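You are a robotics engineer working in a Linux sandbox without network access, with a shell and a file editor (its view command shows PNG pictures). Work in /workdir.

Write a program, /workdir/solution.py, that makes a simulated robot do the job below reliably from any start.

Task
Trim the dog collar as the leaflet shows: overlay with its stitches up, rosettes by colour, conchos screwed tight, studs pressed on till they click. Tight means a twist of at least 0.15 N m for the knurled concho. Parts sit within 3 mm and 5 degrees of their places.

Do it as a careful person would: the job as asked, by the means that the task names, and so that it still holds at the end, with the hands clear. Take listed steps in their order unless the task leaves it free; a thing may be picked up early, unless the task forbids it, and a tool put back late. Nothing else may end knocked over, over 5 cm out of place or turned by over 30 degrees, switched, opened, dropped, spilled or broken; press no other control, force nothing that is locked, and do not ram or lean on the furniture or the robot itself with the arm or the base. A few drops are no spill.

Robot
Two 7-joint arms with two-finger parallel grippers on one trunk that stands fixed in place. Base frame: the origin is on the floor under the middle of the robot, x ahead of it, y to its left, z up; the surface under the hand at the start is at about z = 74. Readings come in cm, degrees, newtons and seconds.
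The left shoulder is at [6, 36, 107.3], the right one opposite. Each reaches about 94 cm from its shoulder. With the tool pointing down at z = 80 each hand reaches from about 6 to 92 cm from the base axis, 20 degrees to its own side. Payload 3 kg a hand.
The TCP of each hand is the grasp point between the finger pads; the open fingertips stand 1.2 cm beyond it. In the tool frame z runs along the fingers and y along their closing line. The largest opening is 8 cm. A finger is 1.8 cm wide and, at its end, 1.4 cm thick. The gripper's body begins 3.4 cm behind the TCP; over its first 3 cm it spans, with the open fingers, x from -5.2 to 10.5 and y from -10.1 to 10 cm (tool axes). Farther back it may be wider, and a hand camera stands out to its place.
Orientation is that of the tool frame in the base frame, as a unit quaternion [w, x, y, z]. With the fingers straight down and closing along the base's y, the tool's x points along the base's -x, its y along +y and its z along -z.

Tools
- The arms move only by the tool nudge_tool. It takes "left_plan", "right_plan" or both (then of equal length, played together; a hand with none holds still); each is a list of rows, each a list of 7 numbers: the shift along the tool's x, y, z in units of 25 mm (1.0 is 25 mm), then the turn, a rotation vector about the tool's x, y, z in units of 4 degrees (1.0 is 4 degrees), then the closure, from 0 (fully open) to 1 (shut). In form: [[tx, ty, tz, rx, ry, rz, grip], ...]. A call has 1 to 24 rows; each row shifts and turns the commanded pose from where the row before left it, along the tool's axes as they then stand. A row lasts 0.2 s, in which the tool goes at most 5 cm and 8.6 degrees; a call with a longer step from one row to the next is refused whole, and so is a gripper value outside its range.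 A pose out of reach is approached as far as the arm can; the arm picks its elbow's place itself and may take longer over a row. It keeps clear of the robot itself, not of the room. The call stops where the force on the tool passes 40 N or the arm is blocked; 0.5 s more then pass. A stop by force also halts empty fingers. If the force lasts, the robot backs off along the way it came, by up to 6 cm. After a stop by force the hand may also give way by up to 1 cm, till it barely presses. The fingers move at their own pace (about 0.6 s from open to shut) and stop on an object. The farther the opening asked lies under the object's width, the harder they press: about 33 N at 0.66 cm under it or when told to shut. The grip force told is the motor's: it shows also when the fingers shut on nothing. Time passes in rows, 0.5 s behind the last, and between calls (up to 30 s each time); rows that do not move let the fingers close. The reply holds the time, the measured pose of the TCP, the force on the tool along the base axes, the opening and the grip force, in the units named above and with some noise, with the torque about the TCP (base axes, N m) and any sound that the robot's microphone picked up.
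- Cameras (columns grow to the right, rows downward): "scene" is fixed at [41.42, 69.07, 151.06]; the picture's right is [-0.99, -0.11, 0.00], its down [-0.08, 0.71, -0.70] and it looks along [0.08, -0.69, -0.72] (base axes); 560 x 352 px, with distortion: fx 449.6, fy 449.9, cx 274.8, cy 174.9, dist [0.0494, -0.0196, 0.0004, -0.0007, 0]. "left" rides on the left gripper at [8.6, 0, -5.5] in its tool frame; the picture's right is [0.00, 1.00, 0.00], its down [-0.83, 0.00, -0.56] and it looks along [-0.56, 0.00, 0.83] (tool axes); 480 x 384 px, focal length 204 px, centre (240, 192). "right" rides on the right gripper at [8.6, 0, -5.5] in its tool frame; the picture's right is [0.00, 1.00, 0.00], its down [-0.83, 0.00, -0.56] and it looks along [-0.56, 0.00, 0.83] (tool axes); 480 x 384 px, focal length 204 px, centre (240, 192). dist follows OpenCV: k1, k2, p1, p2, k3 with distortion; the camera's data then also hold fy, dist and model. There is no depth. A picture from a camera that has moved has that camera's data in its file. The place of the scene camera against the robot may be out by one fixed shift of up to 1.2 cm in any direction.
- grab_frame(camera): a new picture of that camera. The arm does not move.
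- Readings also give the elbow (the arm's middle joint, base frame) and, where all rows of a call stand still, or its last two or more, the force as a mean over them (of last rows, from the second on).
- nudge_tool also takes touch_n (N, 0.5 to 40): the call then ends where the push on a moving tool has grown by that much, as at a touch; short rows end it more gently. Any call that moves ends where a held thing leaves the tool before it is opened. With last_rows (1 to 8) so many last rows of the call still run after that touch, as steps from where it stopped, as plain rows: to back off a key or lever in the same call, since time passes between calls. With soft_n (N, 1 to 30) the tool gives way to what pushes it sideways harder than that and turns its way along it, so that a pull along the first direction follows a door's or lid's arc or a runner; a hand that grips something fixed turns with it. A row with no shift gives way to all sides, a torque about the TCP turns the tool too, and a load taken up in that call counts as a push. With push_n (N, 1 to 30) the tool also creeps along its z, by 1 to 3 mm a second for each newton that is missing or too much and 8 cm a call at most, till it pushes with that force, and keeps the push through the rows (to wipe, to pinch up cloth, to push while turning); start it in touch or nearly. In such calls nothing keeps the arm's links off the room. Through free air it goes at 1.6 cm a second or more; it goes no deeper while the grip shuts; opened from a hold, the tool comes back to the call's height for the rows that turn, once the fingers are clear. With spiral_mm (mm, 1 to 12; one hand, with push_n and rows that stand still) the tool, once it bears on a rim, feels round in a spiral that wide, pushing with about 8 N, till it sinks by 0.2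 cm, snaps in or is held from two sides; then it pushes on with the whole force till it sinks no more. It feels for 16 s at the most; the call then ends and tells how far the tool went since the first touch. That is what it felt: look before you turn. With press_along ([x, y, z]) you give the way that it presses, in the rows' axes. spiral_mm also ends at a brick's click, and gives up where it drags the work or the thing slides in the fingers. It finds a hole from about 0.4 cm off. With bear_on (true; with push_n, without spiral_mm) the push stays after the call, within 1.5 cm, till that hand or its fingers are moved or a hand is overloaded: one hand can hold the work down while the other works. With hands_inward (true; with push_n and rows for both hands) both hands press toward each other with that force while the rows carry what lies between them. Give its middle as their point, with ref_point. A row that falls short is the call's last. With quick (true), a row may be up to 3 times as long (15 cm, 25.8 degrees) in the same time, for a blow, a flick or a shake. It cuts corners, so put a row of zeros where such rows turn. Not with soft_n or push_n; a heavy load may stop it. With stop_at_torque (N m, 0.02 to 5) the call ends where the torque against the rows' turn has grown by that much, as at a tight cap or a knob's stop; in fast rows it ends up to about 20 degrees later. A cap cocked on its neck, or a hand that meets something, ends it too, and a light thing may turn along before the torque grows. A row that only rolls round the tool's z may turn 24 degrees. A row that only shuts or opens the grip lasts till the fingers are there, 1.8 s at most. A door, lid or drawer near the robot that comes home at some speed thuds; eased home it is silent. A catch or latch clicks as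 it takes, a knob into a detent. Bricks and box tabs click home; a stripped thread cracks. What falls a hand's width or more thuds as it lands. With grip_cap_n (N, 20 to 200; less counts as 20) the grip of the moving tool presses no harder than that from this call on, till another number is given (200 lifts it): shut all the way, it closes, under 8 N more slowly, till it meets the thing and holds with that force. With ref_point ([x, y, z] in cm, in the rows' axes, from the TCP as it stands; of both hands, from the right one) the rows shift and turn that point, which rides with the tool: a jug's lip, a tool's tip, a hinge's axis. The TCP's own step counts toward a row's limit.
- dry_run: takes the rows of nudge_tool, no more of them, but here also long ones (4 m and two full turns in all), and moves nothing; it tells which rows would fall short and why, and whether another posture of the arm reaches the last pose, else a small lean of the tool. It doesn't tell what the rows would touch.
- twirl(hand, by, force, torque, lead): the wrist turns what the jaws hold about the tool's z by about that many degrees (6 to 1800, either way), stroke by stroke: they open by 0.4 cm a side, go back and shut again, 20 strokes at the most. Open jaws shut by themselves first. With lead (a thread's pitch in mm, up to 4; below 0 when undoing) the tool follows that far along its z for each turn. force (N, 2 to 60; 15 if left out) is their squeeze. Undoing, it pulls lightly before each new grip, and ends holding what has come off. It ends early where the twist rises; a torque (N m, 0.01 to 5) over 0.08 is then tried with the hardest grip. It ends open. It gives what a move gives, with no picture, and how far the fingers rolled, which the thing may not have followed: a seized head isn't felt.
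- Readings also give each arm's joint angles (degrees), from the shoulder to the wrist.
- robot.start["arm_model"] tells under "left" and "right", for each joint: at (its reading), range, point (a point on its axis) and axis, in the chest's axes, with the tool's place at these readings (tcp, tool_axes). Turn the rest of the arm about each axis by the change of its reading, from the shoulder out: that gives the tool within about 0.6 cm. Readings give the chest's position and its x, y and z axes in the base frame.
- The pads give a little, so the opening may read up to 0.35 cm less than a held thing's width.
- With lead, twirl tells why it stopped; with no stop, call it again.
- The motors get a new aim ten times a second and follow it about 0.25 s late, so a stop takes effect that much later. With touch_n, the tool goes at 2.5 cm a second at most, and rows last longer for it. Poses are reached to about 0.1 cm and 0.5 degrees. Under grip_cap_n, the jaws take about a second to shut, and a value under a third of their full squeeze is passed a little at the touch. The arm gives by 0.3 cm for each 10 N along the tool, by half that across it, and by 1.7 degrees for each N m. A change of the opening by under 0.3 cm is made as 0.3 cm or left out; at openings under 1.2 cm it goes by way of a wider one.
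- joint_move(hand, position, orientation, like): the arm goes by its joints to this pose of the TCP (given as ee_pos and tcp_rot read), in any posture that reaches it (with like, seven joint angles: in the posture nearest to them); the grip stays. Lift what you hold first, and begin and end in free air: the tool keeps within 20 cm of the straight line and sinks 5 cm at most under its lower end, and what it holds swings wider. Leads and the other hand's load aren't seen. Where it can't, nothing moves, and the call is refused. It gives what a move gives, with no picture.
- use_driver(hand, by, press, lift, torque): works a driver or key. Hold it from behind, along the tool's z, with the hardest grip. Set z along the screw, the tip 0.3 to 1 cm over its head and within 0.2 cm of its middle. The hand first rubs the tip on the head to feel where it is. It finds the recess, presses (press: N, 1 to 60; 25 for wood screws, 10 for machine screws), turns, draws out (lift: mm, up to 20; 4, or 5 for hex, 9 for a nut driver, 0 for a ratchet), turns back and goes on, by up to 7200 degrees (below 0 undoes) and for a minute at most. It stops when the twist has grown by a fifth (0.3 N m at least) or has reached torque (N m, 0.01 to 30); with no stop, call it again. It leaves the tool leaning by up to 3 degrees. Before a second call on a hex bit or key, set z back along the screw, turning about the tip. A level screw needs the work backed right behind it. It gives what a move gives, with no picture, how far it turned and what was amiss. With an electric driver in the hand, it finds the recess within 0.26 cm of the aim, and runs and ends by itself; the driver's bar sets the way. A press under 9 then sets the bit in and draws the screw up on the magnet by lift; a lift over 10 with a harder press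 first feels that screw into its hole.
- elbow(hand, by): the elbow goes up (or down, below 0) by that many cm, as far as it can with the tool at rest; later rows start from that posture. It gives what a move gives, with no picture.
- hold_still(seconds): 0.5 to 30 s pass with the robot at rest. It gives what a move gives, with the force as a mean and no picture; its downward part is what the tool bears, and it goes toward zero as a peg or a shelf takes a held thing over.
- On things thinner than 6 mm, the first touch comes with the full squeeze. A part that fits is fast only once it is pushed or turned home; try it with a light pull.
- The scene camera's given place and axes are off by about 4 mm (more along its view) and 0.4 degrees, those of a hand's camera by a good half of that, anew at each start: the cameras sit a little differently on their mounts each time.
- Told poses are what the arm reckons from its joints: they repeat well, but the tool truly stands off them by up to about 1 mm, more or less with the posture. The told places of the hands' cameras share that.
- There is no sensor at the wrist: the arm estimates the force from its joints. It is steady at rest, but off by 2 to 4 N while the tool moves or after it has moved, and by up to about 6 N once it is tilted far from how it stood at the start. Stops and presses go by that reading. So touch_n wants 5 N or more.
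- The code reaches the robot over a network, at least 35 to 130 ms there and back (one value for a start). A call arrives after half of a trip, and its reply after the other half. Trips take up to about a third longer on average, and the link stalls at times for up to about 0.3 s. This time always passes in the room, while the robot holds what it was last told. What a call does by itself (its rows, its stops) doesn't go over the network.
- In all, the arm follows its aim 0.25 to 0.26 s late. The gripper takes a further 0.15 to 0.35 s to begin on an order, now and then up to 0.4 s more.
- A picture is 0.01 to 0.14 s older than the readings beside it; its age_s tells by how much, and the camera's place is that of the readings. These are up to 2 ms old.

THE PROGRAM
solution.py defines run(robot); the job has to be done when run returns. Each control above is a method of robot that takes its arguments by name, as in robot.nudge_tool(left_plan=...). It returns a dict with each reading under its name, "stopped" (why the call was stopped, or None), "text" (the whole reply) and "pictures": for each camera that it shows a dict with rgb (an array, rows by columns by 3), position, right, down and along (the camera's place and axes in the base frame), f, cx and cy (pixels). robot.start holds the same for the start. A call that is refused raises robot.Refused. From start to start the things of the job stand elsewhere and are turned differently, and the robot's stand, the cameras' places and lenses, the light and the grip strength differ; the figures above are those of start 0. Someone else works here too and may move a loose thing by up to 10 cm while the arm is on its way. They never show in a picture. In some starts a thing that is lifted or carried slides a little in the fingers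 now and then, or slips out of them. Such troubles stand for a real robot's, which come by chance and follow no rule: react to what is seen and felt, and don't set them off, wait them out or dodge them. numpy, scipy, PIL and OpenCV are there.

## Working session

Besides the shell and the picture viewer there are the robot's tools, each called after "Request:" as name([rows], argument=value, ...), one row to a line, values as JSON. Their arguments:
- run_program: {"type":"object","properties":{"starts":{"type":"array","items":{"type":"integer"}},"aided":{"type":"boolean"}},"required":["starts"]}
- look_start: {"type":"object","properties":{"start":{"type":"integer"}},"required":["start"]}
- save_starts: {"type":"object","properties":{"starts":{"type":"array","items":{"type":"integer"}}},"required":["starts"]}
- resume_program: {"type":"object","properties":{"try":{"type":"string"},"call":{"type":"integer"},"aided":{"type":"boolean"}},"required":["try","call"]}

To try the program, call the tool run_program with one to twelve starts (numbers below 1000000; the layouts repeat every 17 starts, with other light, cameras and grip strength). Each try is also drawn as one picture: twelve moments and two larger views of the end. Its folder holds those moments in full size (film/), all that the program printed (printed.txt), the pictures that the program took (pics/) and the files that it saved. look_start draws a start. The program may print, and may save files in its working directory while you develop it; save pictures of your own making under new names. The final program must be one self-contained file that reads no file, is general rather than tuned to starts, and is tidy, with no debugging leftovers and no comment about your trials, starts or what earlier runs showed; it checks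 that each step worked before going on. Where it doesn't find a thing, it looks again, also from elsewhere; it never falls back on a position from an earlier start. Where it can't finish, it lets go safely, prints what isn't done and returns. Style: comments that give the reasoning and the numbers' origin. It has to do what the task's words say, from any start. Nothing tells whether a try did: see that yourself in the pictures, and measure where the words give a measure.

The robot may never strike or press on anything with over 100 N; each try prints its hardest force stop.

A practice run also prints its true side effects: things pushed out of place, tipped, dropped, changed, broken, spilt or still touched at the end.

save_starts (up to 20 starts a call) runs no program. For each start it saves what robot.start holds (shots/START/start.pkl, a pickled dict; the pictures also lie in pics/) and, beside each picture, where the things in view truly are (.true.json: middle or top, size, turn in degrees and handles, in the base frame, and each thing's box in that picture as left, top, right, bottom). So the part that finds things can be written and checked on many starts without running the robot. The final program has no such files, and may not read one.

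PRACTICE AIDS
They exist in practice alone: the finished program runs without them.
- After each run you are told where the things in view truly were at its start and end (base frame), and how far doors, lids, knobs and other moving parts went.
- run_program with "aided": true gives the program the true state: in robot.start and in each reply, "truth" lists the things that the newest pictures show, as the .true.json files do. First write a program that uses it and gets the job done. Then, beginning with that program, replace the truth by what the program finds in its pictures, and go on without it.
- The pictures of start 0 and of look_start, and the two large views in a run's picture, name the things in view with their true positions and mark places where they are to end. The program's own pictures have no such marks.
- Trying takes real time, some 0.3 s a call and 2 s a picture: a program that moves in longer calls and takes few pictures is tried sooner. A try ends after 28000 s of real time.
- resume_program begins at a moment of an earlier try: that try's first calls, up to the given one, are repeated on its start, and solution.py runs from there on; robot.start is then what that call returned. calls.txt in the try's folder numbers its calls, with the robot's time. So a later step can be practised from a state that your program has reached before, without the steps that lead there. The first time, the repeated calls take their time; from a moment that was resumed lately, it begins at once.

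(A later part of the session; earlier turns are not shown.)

```bash
cd /workdir && cat src/40_collar.py src/42_overlay.py src/45_survey.py src/47_leaflet.py
```

```text
# ---------------------------------------------------------------- the collar and the overlay
def find_jig(view):
    """The collar's rough frame, from the two pale rails that flank it; None if they don't show."""
    cell, top = 0.25, TABLE_Z + BOARD_THICK + COLLAR_THICK
    xs, ys = np.arange(25, 95, cell), np.arange(-50, 50, cell)
    points = grid(xs, ys, [top]).reshape(len(xs), len(ys), 3)
    plan = np.clip(view.sample(warmth(view.rgb) * view.clear, points), -0.1, 0.2)
    offsets = grid(span(20, cell), span(32, cell), [0]).reshape(161, -1, 3)
    best = (0.05, None)                               # the rails give 0.12 and more
    for yaw in span(25, 1):
        local = offsets @ turn(yaw * UP)
        x, y = abs(local[..., 0]), local[..., 1]
        rails = (x > RAIL_X[0]) & (x < RAIL_X[1]) & (y > RAIL_Y[0]) & (y < RAIL_Y[1])
        around = (x < RAIL_X[1] + 1.5) & (y > RAIL_Y[0] - 3) & (y < RAIL_Y[1] + 3) & ~rails
        score = cv2.filter2D(plan, -1, rails / rails.sum() - around / around.sum(), borderType=cv2.BORDER_CONSTANT)
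        if score.max() > best[0]:
            best = (score.max(), pose(points.reshape(-1, 3)[score.argmax()], turn(yaw * UP)))
    return best[1]


def post_marks(view, collar):
    """Tall posts near the camera: their middles in the collar's frame, and their pixels."""
    middles, pixels = [], []
    shifts = grid(span(0.9, 0.05), span(1.4, 0.05), [0])
    warm = cv2.GaussianBlur(warmth(view.rgb), (0, 0), 1.0)
    for post in TALL_POSTS:
        line = grid([0], [post * POST_PITCH], np.linspace(0, TALL_POST, 7))
        points = apply(collar, line + shifts[:, None])
        if view.depth(points[len(points) // 2, 3]) > 18 or view.shows(points).mean() < 0.9:
            continue
        brass = view.sample(warm, points).mean(1)
        # Rails are warm too, but unlike a post they stay so along the collar.
        along = 0.7 * collar[:3, 1]
        brass -= np.maximum(view.sample(warm, points + along).mean(1), view.sample(warm, points - along).mean(1))
        if brass.max() > 0.04:
            middles.append(line[3])
            pixels.append(view.project(points[brass > 0.6 * brass.max(), 3].mean(0)))
    return np.reshape(middles, (-1, 3)), np.reshape(pixels, (-1, 2))


def stitch_marks(view, strap, seams, reach=0.3):
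    """Points on a strap's seams in its own frame, and the pixels where the picture has them.

    Only a seam varies with the stitches' pitch. So across the strap it lies where that wave is
    strongest, and the wave's phase tells its place along the strap, to within one stitch.
    """
    middles = grid([-seams.offset, seams.offset], np.arange(seams.first + 0.7, seams.last - 0.7, 0.8), [0])
    scale = view.project(apply(strap, middles + (0, seams.pitch, 0))) - view.project(apply(strap, middles))
    middles = middles[(np.hypot(*scale.T) > 5) & view.shows(apply(strap, middles))]
    across, along = span(reach, 0.025), span(1.5 * seams.pitch, seams.pitch / 12)
    points = apply(strap, middles[:, None] + grid(across, along, [0])).reshape(-1, len(across), len(along), 3)
    window = np.hanning(len(along)) / np.hanning(len(along)).sum()
    patch = view.sample(view.rgb[..., 1:].mean(-1), points)
    patch -= (patch @ window)[..., None]
    wave = patch @ (window * np.exp(-2j * np.pi * along / seams.pitch))
    power = abs(wave) ** 2
    weight = np.maximum(power - 0.4 * power.max(1, keepdims=True), 0) + 1e-9
    weight /= weight.sum(1, keepdims=True)
    purity = 2 * (weight * power).sum(1) / ((weight * (patch ** 2 @ window)).sum(1) + 4)
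    phase = (weight * wave).sum(1) * np.exp(-2j * np.pi * (middles[:, 1] - seams.phase) / seams.pitch)
    offsets = np.column_stack([weight @ across, -np.angle(phase) / (2 * np.pi) * seams.pitch, np.zeros(len(middles))])
    good = (purity > 0.65) & (weight[:, [0, -1]].sum(1) < 0.02) & view.shows(points).all((1, 2))
    return middles[good], view.project(apply(strap, middles + offsets))[good]


def fit(misses, leeway, noise):
    """Parameters that make the misses (in pixels) small, each held near zero by its leeway.

    Returns them with the share of marks that fit. Marks that are far off count less and less.
    """
    leeway = np.array(leeway, float)

    def residuals(scaled, weights):
        return np.append(weights[:, None] * misses(scaled * leeway) / noise, scaled)

    scaled, weights = np.zeros(len(leeway)), np.ones(len(misses(0 * leeway)))
    for softness in (8, 4, 2, 2, 2):
        scaled = least_squares(residuals, scaled, args=(weights,), method="lm").x
        distances = np.linalg.norm(misses(scaled * leeway), axis=1) / noise
        weights = 1 / np.sqrt(1 + (distances / softness) ** 2)
    return scaled * leeway, np.mean(distances < 3) if len(distances) else 0.0


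def calibrate(views, collar):
    """The camera's correction and the collar's frame that make all views agree; None if none do.

    The collar's height is taken as known. The posts come first, since the stitches repeat every
    5 mm and so can only refine a place that is right to 2 mm.
    """
    correction = np.zeros(6)
    for by_posts in (True, True, False, False):
        marks = [post_marks(v, collar) if by_posts else stitch_marks(v, collar, COLLAR_SEAMS) for v in views]

        def misses(change):
            frame = moved(collar, change[:6])
            rows = []
            for view, (points, pixels), stray in zip(views, marks, change[12:].reshape(-1, 3)):
                view.correct(change[6:12])
                rows.append(view.project(apply(frame, points) + stray) - pixels)
            return np.vstack(rows)

        # Leeway of the collar, of the camera, and of each view for the arm's own small errors.
        leeway = [1, 1, 0.001, 0.2, 0.2, 2] + [0.3] * 6 + [0.02] * 3 * len(views)
        change, share = fit(misses, leeway, 1.0 if by_posts else 0.4)
        count = len(misses(change))
        collar, correction = moved(collar, change[:6]), change[6:12]
    return (correction, collar) if share > 0.7 and count > 8 * len(views) else None


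def finger_middle(view):
    """Where the shut fingers meet, along the tool's y: their black pads lie evenly about it."""
    ys = span(1.5, 0.01)
    points = apply(view.tool, grid([0.6], ys, np.linspace(0, 0.9, 10))).reshape(len(ys), -1, 3)
    slope = np.gradient(np.log(view.sample(view.rgb, points).mean((1, 2)) + 10))
    widths = np.arange(70, 100)                       # each pad shows about 0.85 cm wide
    middles = np.arange(-30, 31) + len(ys) // 2
    even = [np.maximum(-slope[i - widths], 0) @ np.maximum(slope[i + widths], 0) for i in middles]
    return ys[middles[np.argmax(even)]]


def track_seams(view, strap, seams):
    """A strap's frame from its stitches, if the given one is right to about 2 mm; else None."""
    # The collar lies flat in its jig, where it can shift by a mm. The overlay may hang askew.
    leeway = [0.2, 0.2, 0.05, 0.1, 0.1, 0.4] if seams is COLLAR_SEAMS else [0.2, 0.2, 0.1, 0.4, 0.1, 0.4]
    for _ in range(2):
        points, pixels = stitch_marks(view, strap, seams)
        change, share = fit(lambda c: view.project(apply(moved(strap, c), points)) - pixels, leeway, 0.4)
        strap = moved(strap, change)
    return strap if len(points) >= 5 and share > 0.6 else None


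def logs_of(rgb, white):
    """Red and blue against green, and lightness, as logs and against the grey board."""
    logs = np.log((rgb + 8) / (white + 8))
    return np.stack([logs[..., 0] - logs[..., 1], logs[..., 2] - logs[..., 1], logs.mean(-1)], -1)


def is_orange(logs):
    """The overlay gives about 0.55 and -0.55; wood and brass are less red, red leather is bluer."""
    return (logs[..., 0] > 0.38) & (logs[..., 1] < -0.25)


def find_overlay(view, bench):
    """The overlay's rough frame, on its top face; None unless its whole length shows."""
    cell = 0.1
    xs, ys = np.arange(BOARD_X[0] - 4, BOARD_X[1] + 1.5, cell), np.arange(*BOARD_Y, cell)
    points = apply(bench.collar, grid(xs, ys, [0.6])).reshape(len(xs), len(ys), 3)
    orange = is_orange(logs_of(view.sample(view.rgb, points), bench.white(view))) & view.shows(points)
    orange = cv2.morphologyEx(orange.astype(np.uint8), cv2.MORPH_CLOSE, np.ones((5, 45)))     # a rosette may lie on it
    count, labels = cv2.connectedComponents(cv2.morphologyEx(orange, cv2.MORPH_OPEN, np.ones((11, 11))))
    if count < 2:
        return None
    strap = points[labels == 1 + np.bincount(labels.ravel())[1:].argmax()]
    middle = strap.mean(0)
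    along = np.linalg.eigh(np.cov(strap.T))[1][:, -1]
    along *= np.sign(along @ bench.collar[:3, 1])
    ends = np.percentile((strap - middle) @ along, (0.3, 99.7))
    if abs(ends[1] - ends[0] - OVERLAY_SIZE[1]) > 2.5:
        return None
    return pose(middle + ends.mean() * along, turn((heading(along) - 90) * UP))


def hole_marks(view, strap, reach):
    """The overlay's holes in its own frame, and the pixels where the picture has them."""
    holes, pixels = [], []
    shifts = grid(span(reach, 0.04), span(reach, 0.04), [0])
    circle = np.array(directions([90], 45))
    red = np.log(view.rgb[..., 0] + 25)
    for hole in grid([0], np.arange(-5, 6) * POST_PITCH, [0]):
        places = hole + shifts
        if view.depth(apply(strap, hole)) > 20 or view.shows(apply(strap, places)).mean() < 0.6:
            continue
        inside, around = (view.sample(red, apply(strap, places[:, None] + r * circle)) for r in (0.13, 0.45))
        # Capped, so that the hole's wall counts as much as the darker ground seen through it.
        darker = np.minimum(np.percentile(around, 25, axis=1)[:, None] - inside, 0.35).mean(1)
        darker *= view.shows(apply(strap, places))
        near = np.linalg.norm(places - places[darker.argmax()], axis=1) < 0.3
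        weight = np.maximum(darker - 0.5 * darker.max(), 0) * near
        if darker.max() > 0.12:
            holes.append(hole)
            pixels.append(view.project(apply(strap, weight @ places / weight.sum())))
    return np.reshape(holes, (-1, 3)), np.reshape(pixels, (-1, 2))


def track_overlay(view, strap):
    """The overlay's frame, if the given one is right to about a cm and its stitches are up; else None.

    The holes find it. They read half a mm too near the camera, so the stitches have the last word.
    """
    for reach in (1.2, 0.5, 0.3):
        holes, pixels = hole_marks(view, strap, reach)
        change, share = fit(lambda c: view.project(apply(moved(strap, c), holes)) - pixels, [1, 1, 0.5, 2, 0.1, 4], 0.6)
        strap = moved(strap, change)
    return track_seams(view, strap, OVERLAY_SEAMS) if share * len(holes) >= 4 else None


# ---------------------------------------------------------------- finding the loose parts
# Each kind's colour is a range of log(red / green), log(blue / green) and log lightness, all
# against the grey board: what the parts showed under different cameras, widened.
Kind = namedtuple("Kind", "shape low high")
KINDS = {
    "teal rosette": Kind(ROSETTE, (-2.0, -0.12, -1.2), (-0.5, 0.25, 0.4)),
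    "red rosette": Kind(ROSETTE, (0.55, -0.25, -1.3), (1.6, 0.2, 0.2)),
    "cream rosette": Kind(ROSETTE, (-0.05, -0.28, -0.1), (0.19, -0.02, 1.3)),
    "concho": Kind(CONCHO, (-0.13, -0.15, -0.7), (0.14, 0.1, 1.2)),
    "stud": Kind(STUD, (0.0, -1.2, -1.3), (0.45, -0.17, 0.25)),
}
Loose = namedtuple("Loose", "kind centre likeness")


class Bench:
    """The board and the table under it, placed by the collar's frame."""

    def __init__(self, collar):
        self.collar = collar
        self.top = collar[2, 3] - COLLAR_THICK

    def at(self, x, y, height=0.0):
        """The point so far from the middle post and so high over the board."""
        return np.append(apply(self.collar, (x, y, 0))[:2], self.top + height)

    def local(self, points):
        return (np.asarray(points) - self.collar[:3, 3]) @ self.collar[:3, :3]

    def within(self, points, xs, ys, margin=0.0):
        x, y, _ = np.moveaxis(self.local(points), -1, 0)
        return (x > xs[0] - margin) & (x < xs[1] + margin) & (y > ys[0] - margin) & (y < ys[1] + margin)

    def on_jig(self, point):
        return self.within(point, *JIG, 0.5)

    def ground(self, points, margin=-0.3):
        """The height of table, board, jig or overlay under the points, each widened by the margin."""
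        steps = ((BOARD_X, BOARD_Y, BOARD_THICK), (*JIG, COLLAR_THICK), (*OVERLAY_AREA, OVERLAY_SIZE[2]))
        return self.top - BOARD_THICK + sum(step * self.within(points, xs, ys, margin) for xs, ys, step in steps)

    def hides(self, view, centre):
        """Whether the board stands between the camera and the foot of a part on the table."""
        foot = np.append(centre[:2], self.ground(centre, 0))
        return foot[2] < self.top and self.within(view.on_level(view.project(foot), self.top), BOARD_X, BOARD_Y)

    def white(self, view, near=None):
        """The grey board's colour in this view: it tells the camera's colour cast and exposure.

        Glare and the arm's shadow change it from place to place, so it can be taken near a point.
        """
        points = apply(self.collar, grid(np.r_[-17:-4, 4:11], np.arange(-34, 35), [-COLLAR_THICK]))
        points = points[view.shows(points)]
        if near is not None:
            points = points[np.argsort(np.linalg.norm(points - near, axis=1))[:100]]
        return np.median(view.sample(view.rgb, points), axis=0) if len(points) > 10 else np.median(view.rgb, (0, 1))


def blobs(view, bench, radius):
    """Places where edges run all ways within the radius; the straight edges of the board don't."""
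    cell = 0.1
    xs, ys = np.arange(BOARD_X[0] - 6, BOARD_X[1] + 4, cell), np.arange(BOARD_Y[0] - 5, BOARD_Y[1] + 5, cell)
    points = apply(bench.collar, grid(xs, ys, [0.3])).reshape(len(xs), len(ys), 3)
    plan = cv2.GaussianBlur(view.sample(np.log(view.rgb + 25), points), (0, 0), 1.0)
    rays = unit(points - view.eye)
    usable = cv2.erode((view.shows(points) & (rays[..., 2] < -0.55)).astype(np.float32), np.ones((7, 7)))
    dx, dy = np.gradient(plan, axis=(0, 1))
    soften = usable / np.sqrt((dx * dx + dy * dy).sum(-1) + 0.03 ** 2)
    xx, xy, yy = (cv2.GaussianBlur(p.sum(-1) * soften, (0, 0), 0.7 * radius / cell) for p in (dx * dx, dx * dy, dy * dy))
    weaker = xx + yy - np.hypot(xx - yy, 2 * xy)
    peaks = (weaker == cv2.dilate(weaker, np.ones((15, 15)))) & (weaker * usable > 0.03)     # parts give 0.05 and more
    return points[peaks]


def has_colour(view, bench, name, centres):
    """For each of these neighbouring centres, whether the view has this kind's colour about it."""
    kind = KINDS[name]
    rings = centres[:, None] + 0.6 * kind.shape.radius * CIRCLE
    colours = logs_of(view.sample(view.rgb, rings), bench.white(view, centres.mean(0)))
    # Leather is evenly coloured; metal only on the whole, between its highlights.
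    low, high = np.percentile(colours, (10, 90) if kind.shape is ROSETTE else (50, 50), axis=1)
    return np.all((low > kind.low) & (high < kind.high), axis=-1)


def metal_on_jig(view, bench, kind):
    """On the jig a part's wall mirrors its ground and its edges are faint, so there it is found by its colour."""
    points = apply(bench.collar, grid(span(3.6, 0.1), span(21, 0.1), [0.9])).reshape(73, -1, 3)
    red, blue, light = np.moveaxis(logs_of(view.sample(view.rgb, points), bench.white(view)), -1, 0)
    yellow = -(red + blue) * (red > 0)                                # brass gives about 0.5, wood 0.2, the overlay 0
    grey = 1.0 * ((abs(red) < 0.15) & (abs(blue) < 0.15) & (light > -0.6))            # the collar is far darker
    tint = (yellow if kind == "stud" else grey) * view.shows(points)
    tint -= cv2.blur(tint, (41, 1)).clip(0)                           # rails and board stay the same along the collar
    share = cv2.GaussianBlur((tint > 0.2).astype(np.float32), (0, 0), 5.3 * KINDS[kind].shape.radius)
    # Studs give 0.4 and more, posts 0.3. Corners of grey board give up to 0.6, and more at the jig's edges.
    enough = share > 0.35 if kind == "stud" else (share > 0.6) & bench.within(points, (-2.9, 2.9), (-16.5, 16.5))
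    peaks = (share == cv2.dilate(share, np.ones((11, 11)))) & enough
    return [Loose(kind, centre, value) for centre, value in zip(points[peaks], share[peaks])]


def spot(view, bench):
    """The parts that a view from above shows, to within about half a cm."""
    seen = []
    near, nearer = grid(span(1.6, 0.16), span(1.6, 0.16), [0]), grid(span(0.12, 0.04), span(0.12, 0.04), [0])
    for shape in (ROSETTE, CONCHO, STUD):
        axes = directions([0, 30] if shape is ROSETTE else [0, 50, 90, 180], 45)
        for blob in blobs(view, bench, shape.radius):
            blob = view.on_level(view.project(blob), bench.ground(blob) + 0.7)
            for name in (name for name in KINDS if KINDS[name].shape is shape):
                shifts = near[has_colour(view, bench, name, blob + near)]
                if len(shifts) > 5:
                    rough = sorted((best_shift(shape, [view], blob, axis, shifts, 1.0) for axis in axes), key=lambda f: -f.score)
                    parts = [best_shift(shape, [view], part.centre, part.axis, nearer, 0.7) for part in rough[:4]]
                    seen.append(max((Loose(name, p.centre, likeness(shape, view, p)) for p in parts), key=lambda p: p.likeness))
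    return seen


def read_leaflet(view, bench):
    """The rosettes' colours from the buckle on, or None.

    The leaflet draws the collar as it lies on the board: five even-spaced discs on an orange
    strap. Any two coloured discs suggest such a row; the row that the picture bears out wins.
    """
    logs = logs_of(cv2.GaussianBlur(view.rgb, (0, 0), 0.6), bench.white(view))
    red, blue, light = np.moveaxis(logs, -1, 0)
    masks = {"teal rosette": (red < -0.35) & (blue > -0.1),
             "red rosette": (red > 0.4) & (blue > -0.2),
             "cream rosette": (abs(red) < 0.2) & (abs(blue) < 0.3) & (light > 0)}
    masks = {name: mask * view.clear for name, mask in masks.items()}
    orange = cv2.GaussianBlur(((red > 0.2) & (blue < -0.25)) * view.clear, (0, 0), 1.0)
    discs = []
    for name in ("teal rosette", "red rosette"):
        joined = cv2.morphologyEx(masks[name].astype(np.uint8), cv2.MORPH_CLOSE, np.ones((5, 5)))
        _, _, stats, middles = cv2.connectedComponentsWithStats(joined)
        discs += [m for m, area in zip(middles[1:], stats[1:, cv2.CC_STAT_AREA])
                  if 25 < area < 900 and not bench.within(view.on_level(m, bench.top), BOARD_X, BOARD_Y)]
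    disc = np.array(directions([30, 90], 30))[:, :2]
    buckle_way = np.subtract(*view.project([bench.at(0, 1), bench.at(0, 0)]))
    best = (0.55, None)
    for a, b, first, steps in product(discs, discs, range(4), range(1, 5)):
        step = (b - a) / steps
        if first + steps > 4 or not 12 < np.hypot(*step) < 70 or unit(step) @ unit(buckle_way) > -0.8:
            continue
        places = a + (np.arange(5) - first)[:, None] * step
        shares = np.array([view.read(m, places[:, None] + 0.22 * np.hypot(*step) * disc).mean(1) for m in masks.values()])
        between = view.read(orange, np.vstack([places[0] - step / 2, places + step / 2]))
        # The later steps draw grey conchos on the discs, which would pass for cream: two discs must be coloured through.
        solid = np.sort(shares[:2].max(0))[-2]
        score = min(shares.max(0).mean(), shares.max(0).min() + 0.3, between.mean() + 0.1, between.min() + 0.45, solid - 0.1)
        if score > best[0]:
            best = (score, tuple(list(masks)[i] for i in shares.argmax(0)))
    return best[1]
```

```bash
cd /workdir && cat src/50_arm.py src/60_grasp.py
```

```text
# ---------------------------------------------------------------- the arms
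class Trouble(Exception):
    """Something went amiss that a new look and a new attempt may put right."""


class Short(Trouble):
    """The arm didn't get all the way."""


class Stuck(Exception):
    """The job can't go on."""


FINGERTIP = 1.2                 # beyond the TCP
FOLDED, REACH = 31.0, 79.5      # from the shoulder, seen from above, with the fingers down
EASY = (42.0, 70.0)             # the stretch that leaves the wrist room to lean
# By the arm's model, the wrist's joints lie so far behind and beside the TCP, and at most so far from the shoulder.
WRIST_BEHIND, WRIST_BESIDE, ARM_LENGTH = 20.7, 8.8, 71.9
TRAVEL = 5.6                    # TCP over the board: the fingertips clear mounted conchos by 1.7 cm

# A part as the fingers hold it: its centre and axis in the tool frame, and the pose it was taken in.
Held = namedtuple("Held", "kind centre axis origin")


def aim(place, yaw, pitch=0.0):
    """A tool pose with the fingers down. At yaw 0 the camera is on the robot's side; pitch lifts it."""
    return pose(place, turn(yaw * UP) @ np.diag([-1.0, 1.0, -1.0]) @ turn((0, pitch, 0)))


def raised(tool, by):
    return pose(tool[:3, 3] + by * UP, tool[:3, :3])


class Arm:
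    def __init__(self, robot, name):
        self.robot, self.name = robot, name
        self.side = 1 if name == "left" else -1
        self.shoulder = np.array([6.0, 36.0 * self.side, 107.3])
        self.reply = robot.start
        self.posture = self.reading("joint angles")
        self.cramped = False                # it has fallen short since it last had that posture
        self.clicked = False
        self.closure = 0.0
        self.held = None                    # what the fingers carry, and their opening on it
        self.held_width = 0.0
        self.correction = np.zeros(6)       # of the camera's place
        self.middle = 0.0                   # of the fingers, from the told TCP along the tool's y
        self.bench = None                   # as this arm reckons it; the two differ by a mm or two

    def reading(self, name):
        return self.reply[f"{self.name}_{name}"]

    @property
    def tool(self):
        w, x, y, z = self.reading("tcp_rot")
        return pose(self.reading("ee_pos"), Rotation.from_quat([x, y, z, w]).as_matrix()) @ pose((0, self.middle, 0))

    def yaw_of(self, tool):
        """The tool's yaw, counted within the wrist's range: that is wide on the arm's own side."""
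        return self.side * ((self.side * (heading(tool[:3, 1]) - 90) + 250) % 360 - 250)

    def usual_yaw(self, strap=None):
        """The yaw at which the fingers close across the collar, with the camera on the arm's own side."""
        return heading((self.bench.collar if strap is None else strap)[:3, 0]) - 90 * self.side

    def stretch(self, point):
        return np.linalg.norm((point - self.shoulder)[:2])

    def strain(self, points):
        """By how much the worst of the points is too near or too far for an easy reach."""
        return max(0, *(max((EASY[0] - s) / 2, s - EASY[1]) for s in map(self.stretch, points)))

    def suits(self, tool):
        """Whether the pose is in reach and leaves the wrist clear of its stop, where it would flip over.

        By the arm's model, joint 6 stands at the stretch less 32 with the fingers down on the table,
        loses 1.7 degrees for each that the hand leans towards the shoulder, and ends at -33.
        A leaning hand needs some reach to spare, to rise and come upright again.
        """
        place, fingers = tool[:3, 3], tool[:3, 2]
        lean = np.degrees(np.arcsin(fingers[:2] @ unit((place - self.shoulder)[:2])))
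        out = place - self.shoulder
        length = np.hypot(out @ fingers - WRIST_BEHIND, np.linalg.norm(np.cross(out, fingers)) - WRIST_BESIDE)
        return (self.stretch(place) > FOLDED and self.stretch(place) - 32 - 1.7 * lean > -15
                and length < ARM_LENGTH + 0.3 - 5 * np.hypot(*fingers[:2]))

    def rows(self, start, end, step, swing=8):
        """Rows from one pose to another, each at most so many cm and degrees long."""
        start, end = (frame @ pose((0, -self.middle, 0)) for frame in (start, end))
        shift = end[:3, 3] - start[:3, 3]
        rotvec = Rotation.from_matrix(start[:3, :3].T @ end[:3, :3]).as_rotvec(degrees=True)
        count = int(max(np.linalg.norm(shift) / step, np.linalg.norm(rotvec) / swing)) + 1
        return [[*map(float, shift @ start[:3, :3] @ turn(rotvec * k / count) / count / 2.5),
                 *map(float, rotvec / count / 4), self.closure] for k in range(count)]

    def play(self, rows, **options):
        """Run the rows; True if a touch or force stopped them."""
        for first in range(0, len(rows), 24):
            self.reply = self.robot.nudge_tool(**{f"{self.name}_plan": rows[first:first + 24]}, **options)
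            self.clicked |= "snap" in (self.reply.get("heard") or "")
            self.check_hold()
            if self.reply["stopped"]:
                return True
        return False

    def check_hold(self):
        if self.held and self.reading("grip_width") < self.held_width - 0.5:
            kind, self.held = self.held.kind, None
            raise Trouble(f"the {kind} slipped out of the fingers")

    def still(self, count=1):
        return [[0, 0, 0, 0, 0, 0, self.closure]] * count

    def move(self, target, step=4.5):
        """Rows start from the measured pose, so that each move also takes out the last one's error."""
        if self.play(self.rows(self.tool, target, step)):
            raise Trouble(f"the {self.name} arm was stopped: {self.reply['stopped']}")
        if np.linalg.norm((self.tool - target)[:3, 3]) > 2.5 or angle_between(self.tool[:3, 2], target[:3, 2]) > 8:
            self.cramped = True
            raise Short(f"the {self.name} arm fell short")

    def feel(self, target, force=7, step=0.1):
        """Move slowly till a touch; the force reading is off by up to 4 N, so 7 N is the least to trust."""
        return self.play(self.rows(self.tool, target, step), touch_n=force)

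    def route(self, target):
        """Poses that lead up, across and down, so that the hand passes over everything on the board."""
        start = self.tool
        height = (self.bench.top if self.bench else TABLE_Z + BOARD_THICK) + TRAVEL
        if max(angle_between(frame[:3, 2], -UP) for frame in (start, target)) > 10:
            height += 2.5                             # a leaning hand's body hangs lower than its fingers
        first, last = (raised(frame, max(height - frame[2, 3], 0)) for frame in (start, target))
        yaws = self.yaw_of(start), self.yaw_of(target)
        poses = [first] if first[2, 3] > start[2, 3] + 0.5 else []
        if abs(yaws[1] - yaws[0]) > 140:              # the short way round may be past the wrist's stop
            poses.append(aim((first + last)[:3, 3] / 2, np.mean(yaws)))
        return poses + ([last, target] if last[2, 3] > target[2, 3] + 0.1 else [target])

    def can_reach(self, target):
        if not self.suits(target):
            return False
        poses = [self.tool] + self.route(target)
        rows = [row for start, end in zip(poses, poses[1:]) for row in self.rows(start, end, 30, 45)]
        return f"{self.name} hand would fall short" not in self.robot.dry_run(**{f"{self.name}_plan": rows})

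    def travel(self, target):
        for stop in self.route(target):
            self.move(stop, 2.5 if self.held else 4.5)          # a part that slips out shouldn't be flung far

    def close_in(self, target, height):
        """Come down to this height over the target.

        Friction swallows moves under a mm, so sideways errors are taken out along with the steps down.
        """
        for extra in (1.0, 0.5, 0.0):
            if self.feel(raised(target, height + extra), step=0.4 if extra else 0.25):
                return

    def open(self, width):
        self.held = None
        self.closure = max(1 - width / 8, 0.0)
        self.play(self.still())

    def shut(self):
        self.closure = 1.0
        self.play(self.still(2))

    def grasp(self, kind, width, centre, axis):
        """Shut on a part that is this wide between the fingers, and lift it."""
        self.shut()
        self.held_width = self.reading("grip_width")
        if not -0.45 < self.held_width - width < 0.2:           # the pads give by up to 0.35
            raise Trouble(f"the fingers didn't get the {kind} by its sides")
        # Closing centres the part between the fingers and squares it to them.
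        centre, axis = apply(np.linalg.inv(self.tool), centre), axis @ self.tool[:3, :3]
        square = (0, 1, 0) if abs(axis[1]) > 0.7 else (1, 0, 1)
        self.held = Held(kind, centre * (1, 0, 1), unit(axis * square), self.tool)
        self.move(raised(self.tool, 1.5), step=0.8)

    def look(self):
        # A picture is up to 0.14 s older than its pose, so the arm has to be quite at rest.
        self.play(self.still())
        picture = self.robot.grab_frame(camera=self.name)["pictures"][self.name]
        return View(picture, self.tool, self.reading("grip_width"), self.correction)

    def look_from(self, place, yaw, pitch=0.0):
        """A view past the open fingers from this place of the TCP, or from the nearest one within reach."""
        outward = unit((place - self.shoulder) * (1, 1, 0))
        excess = self.stretch(place) - np.clip(self.stretch(place), FOLDED, REACH)
        with suppress(Short):                         # a view from elsewhere is still a true one
            self.travel(aim(place - excess * outward, yaw, pitch))
        self.closure = 0.0
        return self.look()

    def straighten(self):
        """Return to the starting posture if the elbow has wandered off or the wrist has turned over."""
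        if self.cramped or abs(self.reading("joint angles")[4]) > 100:
            place = [45, 20 * self.side, TABLE_Z + 30]                    # well clear of the board and the leaflet
            with suppress(Short):
                self.move(raised(self.tool, TABLE_Z + 24 - self.tool[2, 3]))
                self.travel(aim(place, 0))
            with suppress(self.robot.Refused):
                self.reply = self.robot.joint_move(hand=self.name, position=place, orientation=[0, 0, 1, 0], like=self.posture)
            self.cramped = False

    def park(self):
        """Out of the other arm's way: 18 beyond the board's end, and as far from the wall behind the table's."""
        y = self.bench.collar[1, 3] + (BOARD_Y[1] + 18) * self.side if self.bench else 46 * self.side
        with suppress(Short):
            self.travel(raised(self.tool, 4))
        self.travel(aim((40, y, TABLE_Z + 26), 0))


# ---------------------------------------------------------------- planning a grip
Obstacle = namedtuple("Obstacle", "place radius top")
Grip = namedtuple("Grip", "tool opening width")
LEAN_UP, LEAN_DOWN = 52, 28     # pitch at which the gripper's body, or its camera, nearly meets the board
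LEVEL = 12                      # a part that tilts less lies flat
STROKE = 3.0                    # how far a part is moved out of a nook: from the overlay to beyond a rail


@cache
def hand_points(opening):
    """The hand's lower outline in the tool frame: fingers, body and camera."""
    across = opening / 2 + np.linspace(0, 1.4, 4)
    return np.vstack([grid(span(0.9, 0.45), np.r_[across, -across], [FINGERTIP, 0.4, -0.5]),
                      grid([-5.1], span(10, 1), [-4.3]), grid(span(2.5, 1.25), span(10, 1), [-3.4]),
                      grid([7, 8.8, 10.5], span(2.4, 1.2), [-4.3])])


def skyline(points, bench, obstacles, margin):
    """The height of what lies under the points, with everything widened by the margin."""
    heights = bench.ground(points, margin)
    behind = bench.local(points)[:, 0] + margin - LEAFLET_X
    heights[behind > 0] = bench.top + 1.2 * behind[behind > 0]
    for place, radius, top in obstacles:
        near = np.hypot(*(points - place)[:, :2].T) < radius + margin
        heights[near] = np.maximum(heights[near], top)
    return heights


def headroom(points, bench, obstacles, margin):
    return (points[:, 2] - skyline(points, bench, obstacles, margin)).min()


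def signed_tilt(axis, yaw):
    """The part's tilt towards the camera's side of a hand at this yaw."""
    return np.degrees(np.arctan2(axis @ aim((0, 0, 0), yaw)[:3, 0], axis[2]))


def turn_to_rest(tilt, most):
    """How far to turn a part so that it comes to rest as near upright as it can.

    From 42 degrees the parts drop onto their base (they would topple at 52), and within 14 degrees
    of lying on their side they stay there (a concho falls back on its face at 17).
    """
    for rest, slack in ((0, 42), (90, 14)):
        if tilt - most <= rest + slack:
            return min(tilt - rest, most)
    return 0.0


def approaches(arm, shape, axis):
    """Ways to grip a part that lies so, as (cost, yaw, pitch, width). The cost is in degrees of tilt left."""
    usual, tilt = arm.usual_yaw(), angle_between(axis, UP)
    if tilt <= LEVEL:                                 # a rosette should keep its petals square to the collar
        askew = 0.5 if shape is ROSETTE else 0.05
        return [(askew * abs(off), usual + off, 0, 2 * shape.radius) for off in span(150, 15)]
    inverted = tilt >= 180 - LEVEL
    # The fingers close across the axis; a few degrees off, they turn the part as they shut.
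    yaws = ([(usual + off, 0) for off in span(150, 15)] if inverted else
            [(heading(axis) + half + off, 0.7 * abs(off)) for half in span(360, 180) for off in span(14, 7)])
    options = []
    for (yaw, cost), pitch in product(yaws, range(-LEAN_DOWN, LEAN_UP + 1, 4)):
        lean = 180 if inverted else signed_tilt(axis, yaw)
        most = LEAN_UP - pitch if lean > 0 else LEAN_DOWN + pitch
        done = turn_to_rest(abs(lean), most - 3)      # with a little to spare for the measured poses
        cost += abs(lean) - done + 0.3 * max(done - most + 25, 0) + 0.3 * abs(pitch) + 0.05 * abs(yaw - usual)
        options.append((cost, yaw, pitch, 2 * shape.radius))
    if abs(tilt - 90) < LEVEL:                        # hemmed in at its sides, it is taken by its ends
        options += [(200, heading(axis) + quarter, 0, shape.height) for quarter in (-270, -90, 90, 270)]
    return options


def grips(arm, shape, part, obstacles):
    """Grips that keep the hand clear of everything, the best first."""
    options = [o for o in approaches(arm, shape, part.axis) if -190 < o[1] * arm.side < 65]       # the wrist's range
    # Depth is from the TCP to the wall's middle. A part that stands flat needs the fingertips to end
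    # over its base; a tilted one is held the safer the nearer it is to the pads' middle.
    depths = [d for d in (0.3, 0.5, 0.7, 0.85, 0.92, 1.0, 1.07, 1.14) if d > 0.8 or angle_between(part.axis, UP) > LEVEL]
    # Tight spots call for less play, smaller margins, and a grip off the fingers' middle.
    fits = [(toll + 40 * abs(aside) + 25 * depth, play, margin, gap, pose((aside, 0, -depth)))
            for toll, play, margin, gap in ((0, 1.0, 0.6, 0.13), (6, 0.8, 0.3, 0.13), (20, 0.6, 0.12, 0.06))
            for aside in (0, 0.25, -0.25, 0.45, -0.45) for depth in depths]
    waist, done = part.centre + shape.waist * part.axis, set()
    for option, (_, play, margin, gap, offset) in sorted(product(options, fits), key=lambda c: c[0][0] + c[1][0]):
        _, yaw, pitch, width = option
        if option not in done:
            tool = aim(waist, yaw, pitch) @ offset
            if not arm.suits(tool):
                done.add(option)
            elif headroom(apply(tool, hand_points(width + play)), arm.bench, obstacles, margin) > gap:
                done.add(option)
                yield Grip(tool, width + play, width)


def strokes(arm, shape, part, obstacles):
    """Poses of the shut fingertips, each with a shift that takes the part towards open board.

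    They push it from behind where they find room there, and else draw it along by its top.
    """
    bench, path = arm.bench, np.linspace(0, STROKE, 7)[:, None, None]
    top = np.append((part.centre + shape.waist * part.axis)[:2], part.centre[2] + shape.underside(-part.axis))

    def roughness(way):                               # of the part's path; the near half is the more open one
        points = (part.centre + path * way + shape.radius * CIRCLE).reshape(-1, 3)
        return abs(skyline(points, bench, obstacles, 0.1) - bench.top).mean() + 0.03 * way @ bench.collar[:3, 0]

    def room(tool, way):
        return headroom((apply(tool, hand_points(0)) + path * way).reshape(-1, 3), bench, obstacles, 0.1)

    ways, behind = sorted(CIRCLE, key=roughness)[:5], np.hypot(shape.radius, shape.height / 2) + 0.1
    for way, (quarter, half) in product(ways, ((0, 0.9), (180, 0.9), (90, 1.4), (270, 1.4))):   # half the fingertips
        tool = aim(top - (behind + half) * way, heading(way) + quarter)
        tool = raised(tool, 0.1 - room(tool, way))
        if tool[2, 3] - FINGERTIP < top[2] - shape.height / 3 and abs(arm.yaw_of(tool) - arm.usual_yaw()) < 100:
            yield tool, pose(STROKE * way)
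    # In a nook the fingertips may have to stand off the part's middle. Behind it is best, as a rolling part lags.
    offsets = grid(span(0.55, 0.55), span(1.0, 0.5), [-FINGERTIP])
    for way in ways:
        tools = [aim(top, arm.usual_yaw() + swing) @ pose(offset) for swing in (0, 45, -45, 90, -90) for offset in offsets]
        for tool in sorted(tools, key=lambda tool: np.linalg.norm((tool[:3, 3] - top + 0.6 * way)[:2])):
            if room(tool, way) > 0.05:
                yield raised(tool, -0.6), pose(STROKE * way)
```

```bash
cd /workdir && cat src/70_job.py
```

```text
# ---------------------------------------------------------------- handling the loose parts
# Where to look for parts from: the TCP in the collar's frame and its height over the board.
LOOKOUTS = {"right": (-12, -13, 18), "left": (-12, 16, 18), "far": (3, 0, 25),
            "left end": (-12, 28, 20), "right end": (-12, -28, 20), "near": (-14, 2, 24),
            "far left": (2, 22, 18), "far right": (2, -22, 18)}
SURE, FAINT = 0.35, 0.22        # likeness: parts give 0.3 to 1.9, bare ground under 0.1, clutter up to 0.3


def count_near(places, point):
    return sum(np.linalg.norm((place - point)[:2]) < 1.5 for place in places)


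class Handler:
    """Knows what lies where, and gets a wanted part upright into a hand. One arm works at a time."""

    def __init__(self, robot):
        self.robot = robot
        self.arms = [Arm(robot, "left"), Arm(robot, "right")]
        self.arm = None             # the one at work; the other waits aside
        self.wanted = None          # the kind of part that is being fetched
        self.loose = []             # parts seen lying about
        self.mounted = []           # parts on the collar: lifting one could lift the collar with it
        self.pegs = []              # that rosettes were taken from
        self.rests = None           # the pose in which the overlay was first taken
        self.tried = []             # places where a part was to be taken
        self.mistaken = []          # places where a close look found none

    def use(self, arm):
        for other in self.arms:
            if other is not arm and self.arm in (None, other):
                other.park()
        self.arm = arm
        return arm

    def use_for(self, *points):
        """The arm at work, unless the other reaches these points with clearly more ease."""
        return self.use(min(self.arms, key=lambda arm: arm.strain(points) - 2 * (arm is self.arm)))

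    def post(self, number, height=0.0, collar=None):
        return apply(self.arm.bench.collar if collar is None else collar, (0, number * POST_PITCH, height))

    # ------------------------------------------------------------ knowing what lies where
    def survey(self, place):
        """Look down from this place, and take over what shows in place of what was thought to lie there."""
        arm = self.arm if self.arm.stretch(place) < REACH + 4 else self.use_for(place)
        view, bench, seen = arm.look_from(place, 0), arm.bench, []

        def apart(part, place, radius):
            return np.linalg.norm((part.centre - place)[:2]) > max(KINDS[part.kind].shape.radius, radius) + 0.4

        def rank(part):                               # a rosette's peg looks like a stud, but not the other way round
            return part.likeness + 2 * (KINDS[part.kind].shape is ROSETTE and part.likeness > 0.45)

        parts = [part for part in spot(view, bench) if part.kind != "stud" or not bench.on_jig(part.centre)]
        if self.wanted in ("concho", "stud"):         # studs only in their turn: bare tall posts are as yellow
            parts += metal_on_jig(view, bench, self.wanted)
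        for part in sorted(parts, key=rank, reverse=True):
            metal = KINDS[part.kind].shape is not ROSETTE
            if metal and bench.local(part.centre)[0] > RAIL_X[1]:           # the far half's rests and pegs mimic them
                part = part._replace(likeness=0.6 * part.likeness)
            # The jig's posts, eyelets and buckle pass for parts, so there it takes more, and the ends are left out.
            room, enough = ((((-5, 5), (-18, 21)), SURE) if bench.on_jig(part.centre) else
                            (((TABLE_X, BOARD_X[1]), BOARD_Y), FAINT))
            # Mounted parts stand higher than loose ones, so they seem to lie farther along the line of sight.
            known = [view.on_level(view.project(o.place), part.centre[2]) for o in self.mounted + self.pegs * metal]
            if (part.likeness > enough and bench.within(part.centre, *room)
                    and all(apart(part, place, 0.7 if bench.on_jig(place) else 1.0) for place in known)
                    and all(apart(part, p.centre, KINDS[p.kind].shape.radius) for p in seen)):
                seen.append(part)
        around = grid((-2, 2), (-2, 2), [0])
        self.loose = seen + [old for old in self.loose if all(apart(old, new.centre, 1.1) for new in seen) and not
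                             (view.shows(old.centre + around).all() and unit(old.centre - view.eye)[2] < -0.7)]

    def obstacles(self):
        parts = [Obstacle(p.centre, KINDS[p.kind].shape.radius + 0.2, p.centre[2] + 1.0) for p in self.loose
                 if p.likeness > SURE or p.likeness > FAINT and self.arm.bench.local(p.centre)[0] < 0]
        posts = [Obstacle(self.post(n), 0.3, self.post(n, SHORT_POST if n % 2 else TALL_POST)[2]) for n in range(-5, 6)]
        return parts + posts + self.mounted + self.pegs

    def free_spots(self, near):
        """Places on the board's open near half, well away from its edges and from all parts, the best first."""
        arm, obstacles = self.arm, self.obstacles()

        def cost(spot):
            room = min(np.linalg.norm((spot - o.place)[:2]) - o.radius for o in obstacles)
            return np.linalg.norm((spot - near)[:2]) + 20 * max(5 - room, 0) + 10 * arm.strain([spot])

        return sorted((arm.bench.at(x, y) for x, y in grid(np.arange(-13.5, -7, 1.5), span(30, 1.5))), key=cost)

    def choose(self, kind, target):
        """The part of this kind to take next: an easy one first, and looking about unless one is sure."""
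        def sure(part):
            return part.kind == kind and part.likeness > SURE and not count_near(self.mistaken, part.centre)

        def effort(part):
            awkward = not self.arm.bench.within(part.centre, BOARD_X, BOARD_Y, -1)
            # One that has failed waits till its neighbours are gone; not so on the jig, where it's in the way.
            failures = count_near(self.tried, part.centre) // 2 * (not self.arm.bench.on_jig(part.centre))
            failures += count_near(self.mistaken, part.centre)
            return (np.linalg.norm(part.centre - target) + 40 * awkward + 100 * failures
                    + 1000 * max(SURE - part.likeness, 0) + 50 * (part.likeness < SURE))

        self.wanted = kind
        first = {ROSETTE: "far", CONCHO: "left", STUD: "right"}[KINDS[kind].shape]
        for lookout in sorted(LOOKOUTS, key=lambda name: name != first):
            if any(map(sure, self.loose)):
                break
            self.survey(self.arm.bench.at(*LOOKOUTS[lookout]))
        parts = [part for part in self.loose if part.kind == kind]
        if not parts:
            raise Trouble(f"no {kind} is to be found")
        return min(parts, key=effort)

    def inspect(self, loose):
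        """Look at the part from close by; its pose, and the views."""
        arm, bench, shape = self.arm, self.arm.bench, KINDS[loose.kind].shape
        self.loose = [part for part in self.loose if part is not loose]
        self.tried.append(loose.centre)
        x, y, _ = bench.local(loose.centre)

        def look(dx, dy, swing):                      # beyond x = 11 the gripper's body would near the leaflet
            place = bench.at(min(x + dx, 11), y + dy * arm.side, TRAVEL)
            return arm.look_from(place, arm.usual_yaw() + swing * arm.side)

        # The camera stands 8.6 out from the fingers: the first view is nearly from above.
        views = [look(0, -6.5, 0), look(-4, -2, 0), look(4, -2, 0)]
        part = locate(shape, views, loose.centre, bench.ground)
        if abs(self.settled(shape, part).axis[2]) < 1 or part.axis[2] < 0 and shape is not ROSETTE:
            # Which end is which, and how far it tilts, shows only from all round.
            more = [look(0, 0, swing) for swing in (-85, 85, 150)]
            views += [view for view in more if not bench.hides(view, part.centre)]
            part = locate(shape, views, loose.centre, bench.ground)
        fixed = [o for o in self.mounted + self.pegs * (shape is not ROSETTE) if o.top + 0.25 > part.centre[2]]
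        if (sorted(likeness(shape, view, part) for view in views)[-2] < FAINT
                or any(np.linalg.norm((part.centre - o.place)[:2]) < 1.0 for o in fixed)
                or not any(has_colour(view, bench, loose.kind, part.centre[None])[0] for view in views)):
            self.mistaken.append(loose.centre)
            raise Trouble(f"no loose {loose.kind} lies where one was seen")
        return self.settled(shape, part), views

    def settled(self, shape, part):
        """The part as it has to lie: flat if nearly so, and on the ground if close to it."""
        axis = -part.axis if shape is ROSETTE and part.axis[2] < 0 else part.axis
        if abs(axis[2]) > np.cos(np.radians(LEVEL)):
            axis = UP * np.sign(axis[2])
            resting = self.arm.bench.ground(part.centre, 0) + shape.height / 2
            if abs(part.centre[2] - resting) < 0.3:
                return Found(np.append(part.centre[:2], resting), axis, part.score)
        return Found(part.centre, axis, part.score)

    # ------------------------------------------------------------ picking up and putting down
    def pick(self, loose):
        arm, shape = self.arm, KINDS[loose.kind].shape
        part, views = self.inspect(loose)
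        around = [o for o in self.obstacles() if 0.5 < np.linalg.norm((o.place - part.centre)[:2]) < 16]  # not under it
        grip = next((g for g in islice(grips(arm, shape, part, around), 40) if arm.can_reach(g.tool)), None)
        if grip is None or arm.bench.on_jig(part.centre) and count_near(self.tried, part.centre) % 3 == 0:
            self.rake(shape, part, around)
            raise Trouble(f"the fingers find no room at the {loose.kind}")
        # A last look from right above the grip, as things may be moved while the arm is on its way.
        arm.travel(raised(grip.tool, 3.6))
        arm.open(grip.opening)
        last, better = arm.look(), part
        if not arm.bench.hides(last, part.centre):
            better = self.settled(shape, refine(shape, views + [last], part, turning=abs(part.axis[2]) < 1))
            if likeness(shape, last, better, share=1) < 0.15:
                raise Trouble(f"the {loose.kind} is gone from its place")
        self.reach_down(pose(grip.tool[:3, 3] + better.centre - part.centre, grip.tool[:3, :3]), loose.kind)
        arm.grasp(loose.kind, grip.width, better.centre, better.axis)
        if shape is ROSETTE and better.centre[2] > arm.bench.top + 0.8 and not arm.bench.on_jig(better.centre):
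            self.pegs.append(Obstacle(better.centre, 1.0, better.centre[2] + 0.6))

    def rake(self, shape, part, obstacles):
        """Move a part out of a nook where the fingers can't get at it. One on the table is too near its edge."""
        arm = self.arm
        for tool, shift in islice(strokes(arm, shape, part, obstacles), 40):
            if arm.bench.within(part.centre, BOARD_X, BOARD_Y) and arm.can_reach(tool):
                arm.travel(raised(tool, 3.2))
                arm.shut()
                arm.move(raised(tool, 1.6), step=1)
                arm.feel(tool, step=0.15)
                arm.feel(shift @ arm.tool, force=12, step=0.25)           # the force tells if the part jams
                return

    def reach_down(self, tool, kind):
        arm = self.arm
        arm.move(raised(tool, 2.2), step=2)
        if arm.feel(raised(tool, 0.6), step=0.3) or (arm.feel(tool, step=0.2) and arm.tool[2, 3] > tool[2, 3] + 0.25):
            raise Trouble(f"the fingers met something at the {kind}")

    def resting_poses(self, near):
        """Poses that set the held part on the board, those that leave it nearest to upright first.

        The hand always leans away from the robot, where the wrist has room to bend. So a part that
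        tilts away from the camera is set down with its top towards the robot, right for the next grip.
        """
        arm, held = self.arm, self.arm.held
        shape = KINDS[held.kind].shape
        lean = 0 if held.axis[1] else np.degrees(np.arctan2(held.axis[0], -held.axis[2]))     # were the hand upright
        lean += 360 * (lean < -140)
        now = np.degrees(np.arcsin(arm.tool[2, 0]))
        way, limit = (1, LEAN_UP) if lean > 0 else (-1, LEAN_DOWN)
        yaw = arm.yaw_of(arm.tool) if abs(lean) < LEVEL else arm.usual_yaw() + 90 * way * arm.side
        outline, obstacles = hand_points(arm.held_width + 1), self.obstacles()
        for most, spot in product(range(limit, -1, -4), self.free_spots(near)[:80]):
            tool = aim(spot, yaw, now + way * turn_to_rest(way * (lean - now), most - way * now))
            tool[:3, 3] += shape.underside(tool[:3, :3] @ held.axis) * UP - tool[:3, :3] @ held.centre
            tool = raised(tool, max(spot[2] - apply(tool, outline)[:, 2].min(), 0))     # a finger may land first
            if headroom(apply(tool, outline[outline[:, 2] < -3]), arm.bench, obstacles, 0.8) > 0.05 and arm.suits(tool):
                yield tool

    def put_down(self, near):
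        arm, held = self.arm, self.arm.held
        if held.kind == "overlay":
            tool = held.origin if self.rests is None else self.rests
        else:
            tool = next(filter(arm.can_reach, islice(self.resting_poses(near), 40)), held.origin)
        arm.travel(raised(tool, 1.0))
        arm.feel(raised(tool, -0.7))
        arm.open(arm.held_width + 0.9)
        if held.kind != "overlay":
            self.loose.append(Loose(held.kind, apply(arm.tool, held.centre), 2.0))
        arm.play(arm.still(3))
        arm.move(raised(arm.tool, 2.0), step=0.6)

    def fetch(self, kind, target):
        """Get an upright part of this kind into the hand of an arm that reaches the target."""
        for _ in range(6):
            loose = self.choose(kind, target)
            both = min(max(arm.stretch(loose.centre), arm.stretch(target)) for arm in self.arms) <= REACH
            arm = self.use_for(loose.centre, target) if both else self.use_for(loose.centre)
            self.pick(loose)
            # Held deeper than this, the fingertips would meet the collar before the part is on its post.
            ready = angle_between(arm.held.axis, -UP) < 3 and arm.held.centre[2] > 0.5
            if ready and arm.stretch(target) <= REACH + 1:
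                return
            self.put_down(arm.bench.at(-11, 0) if ready else loose.centre)
        raise Trouble(f"the {kind} won't stand upright")

    def clear_hand(self):
        """Set down what the hand still holds, and take the hand up."""
        arm = self.arm
        if arm.held:
            arm.move(raised(arm.tool, 1.5), step=0.8)
            self.put_down(arm.tool[:3, 3])
        arm.open(max(arm.reading("grip_width") + 0.6, 2))
        arm.move(raised(arm.tool, 2), step=1)
        arm.straighten()
```

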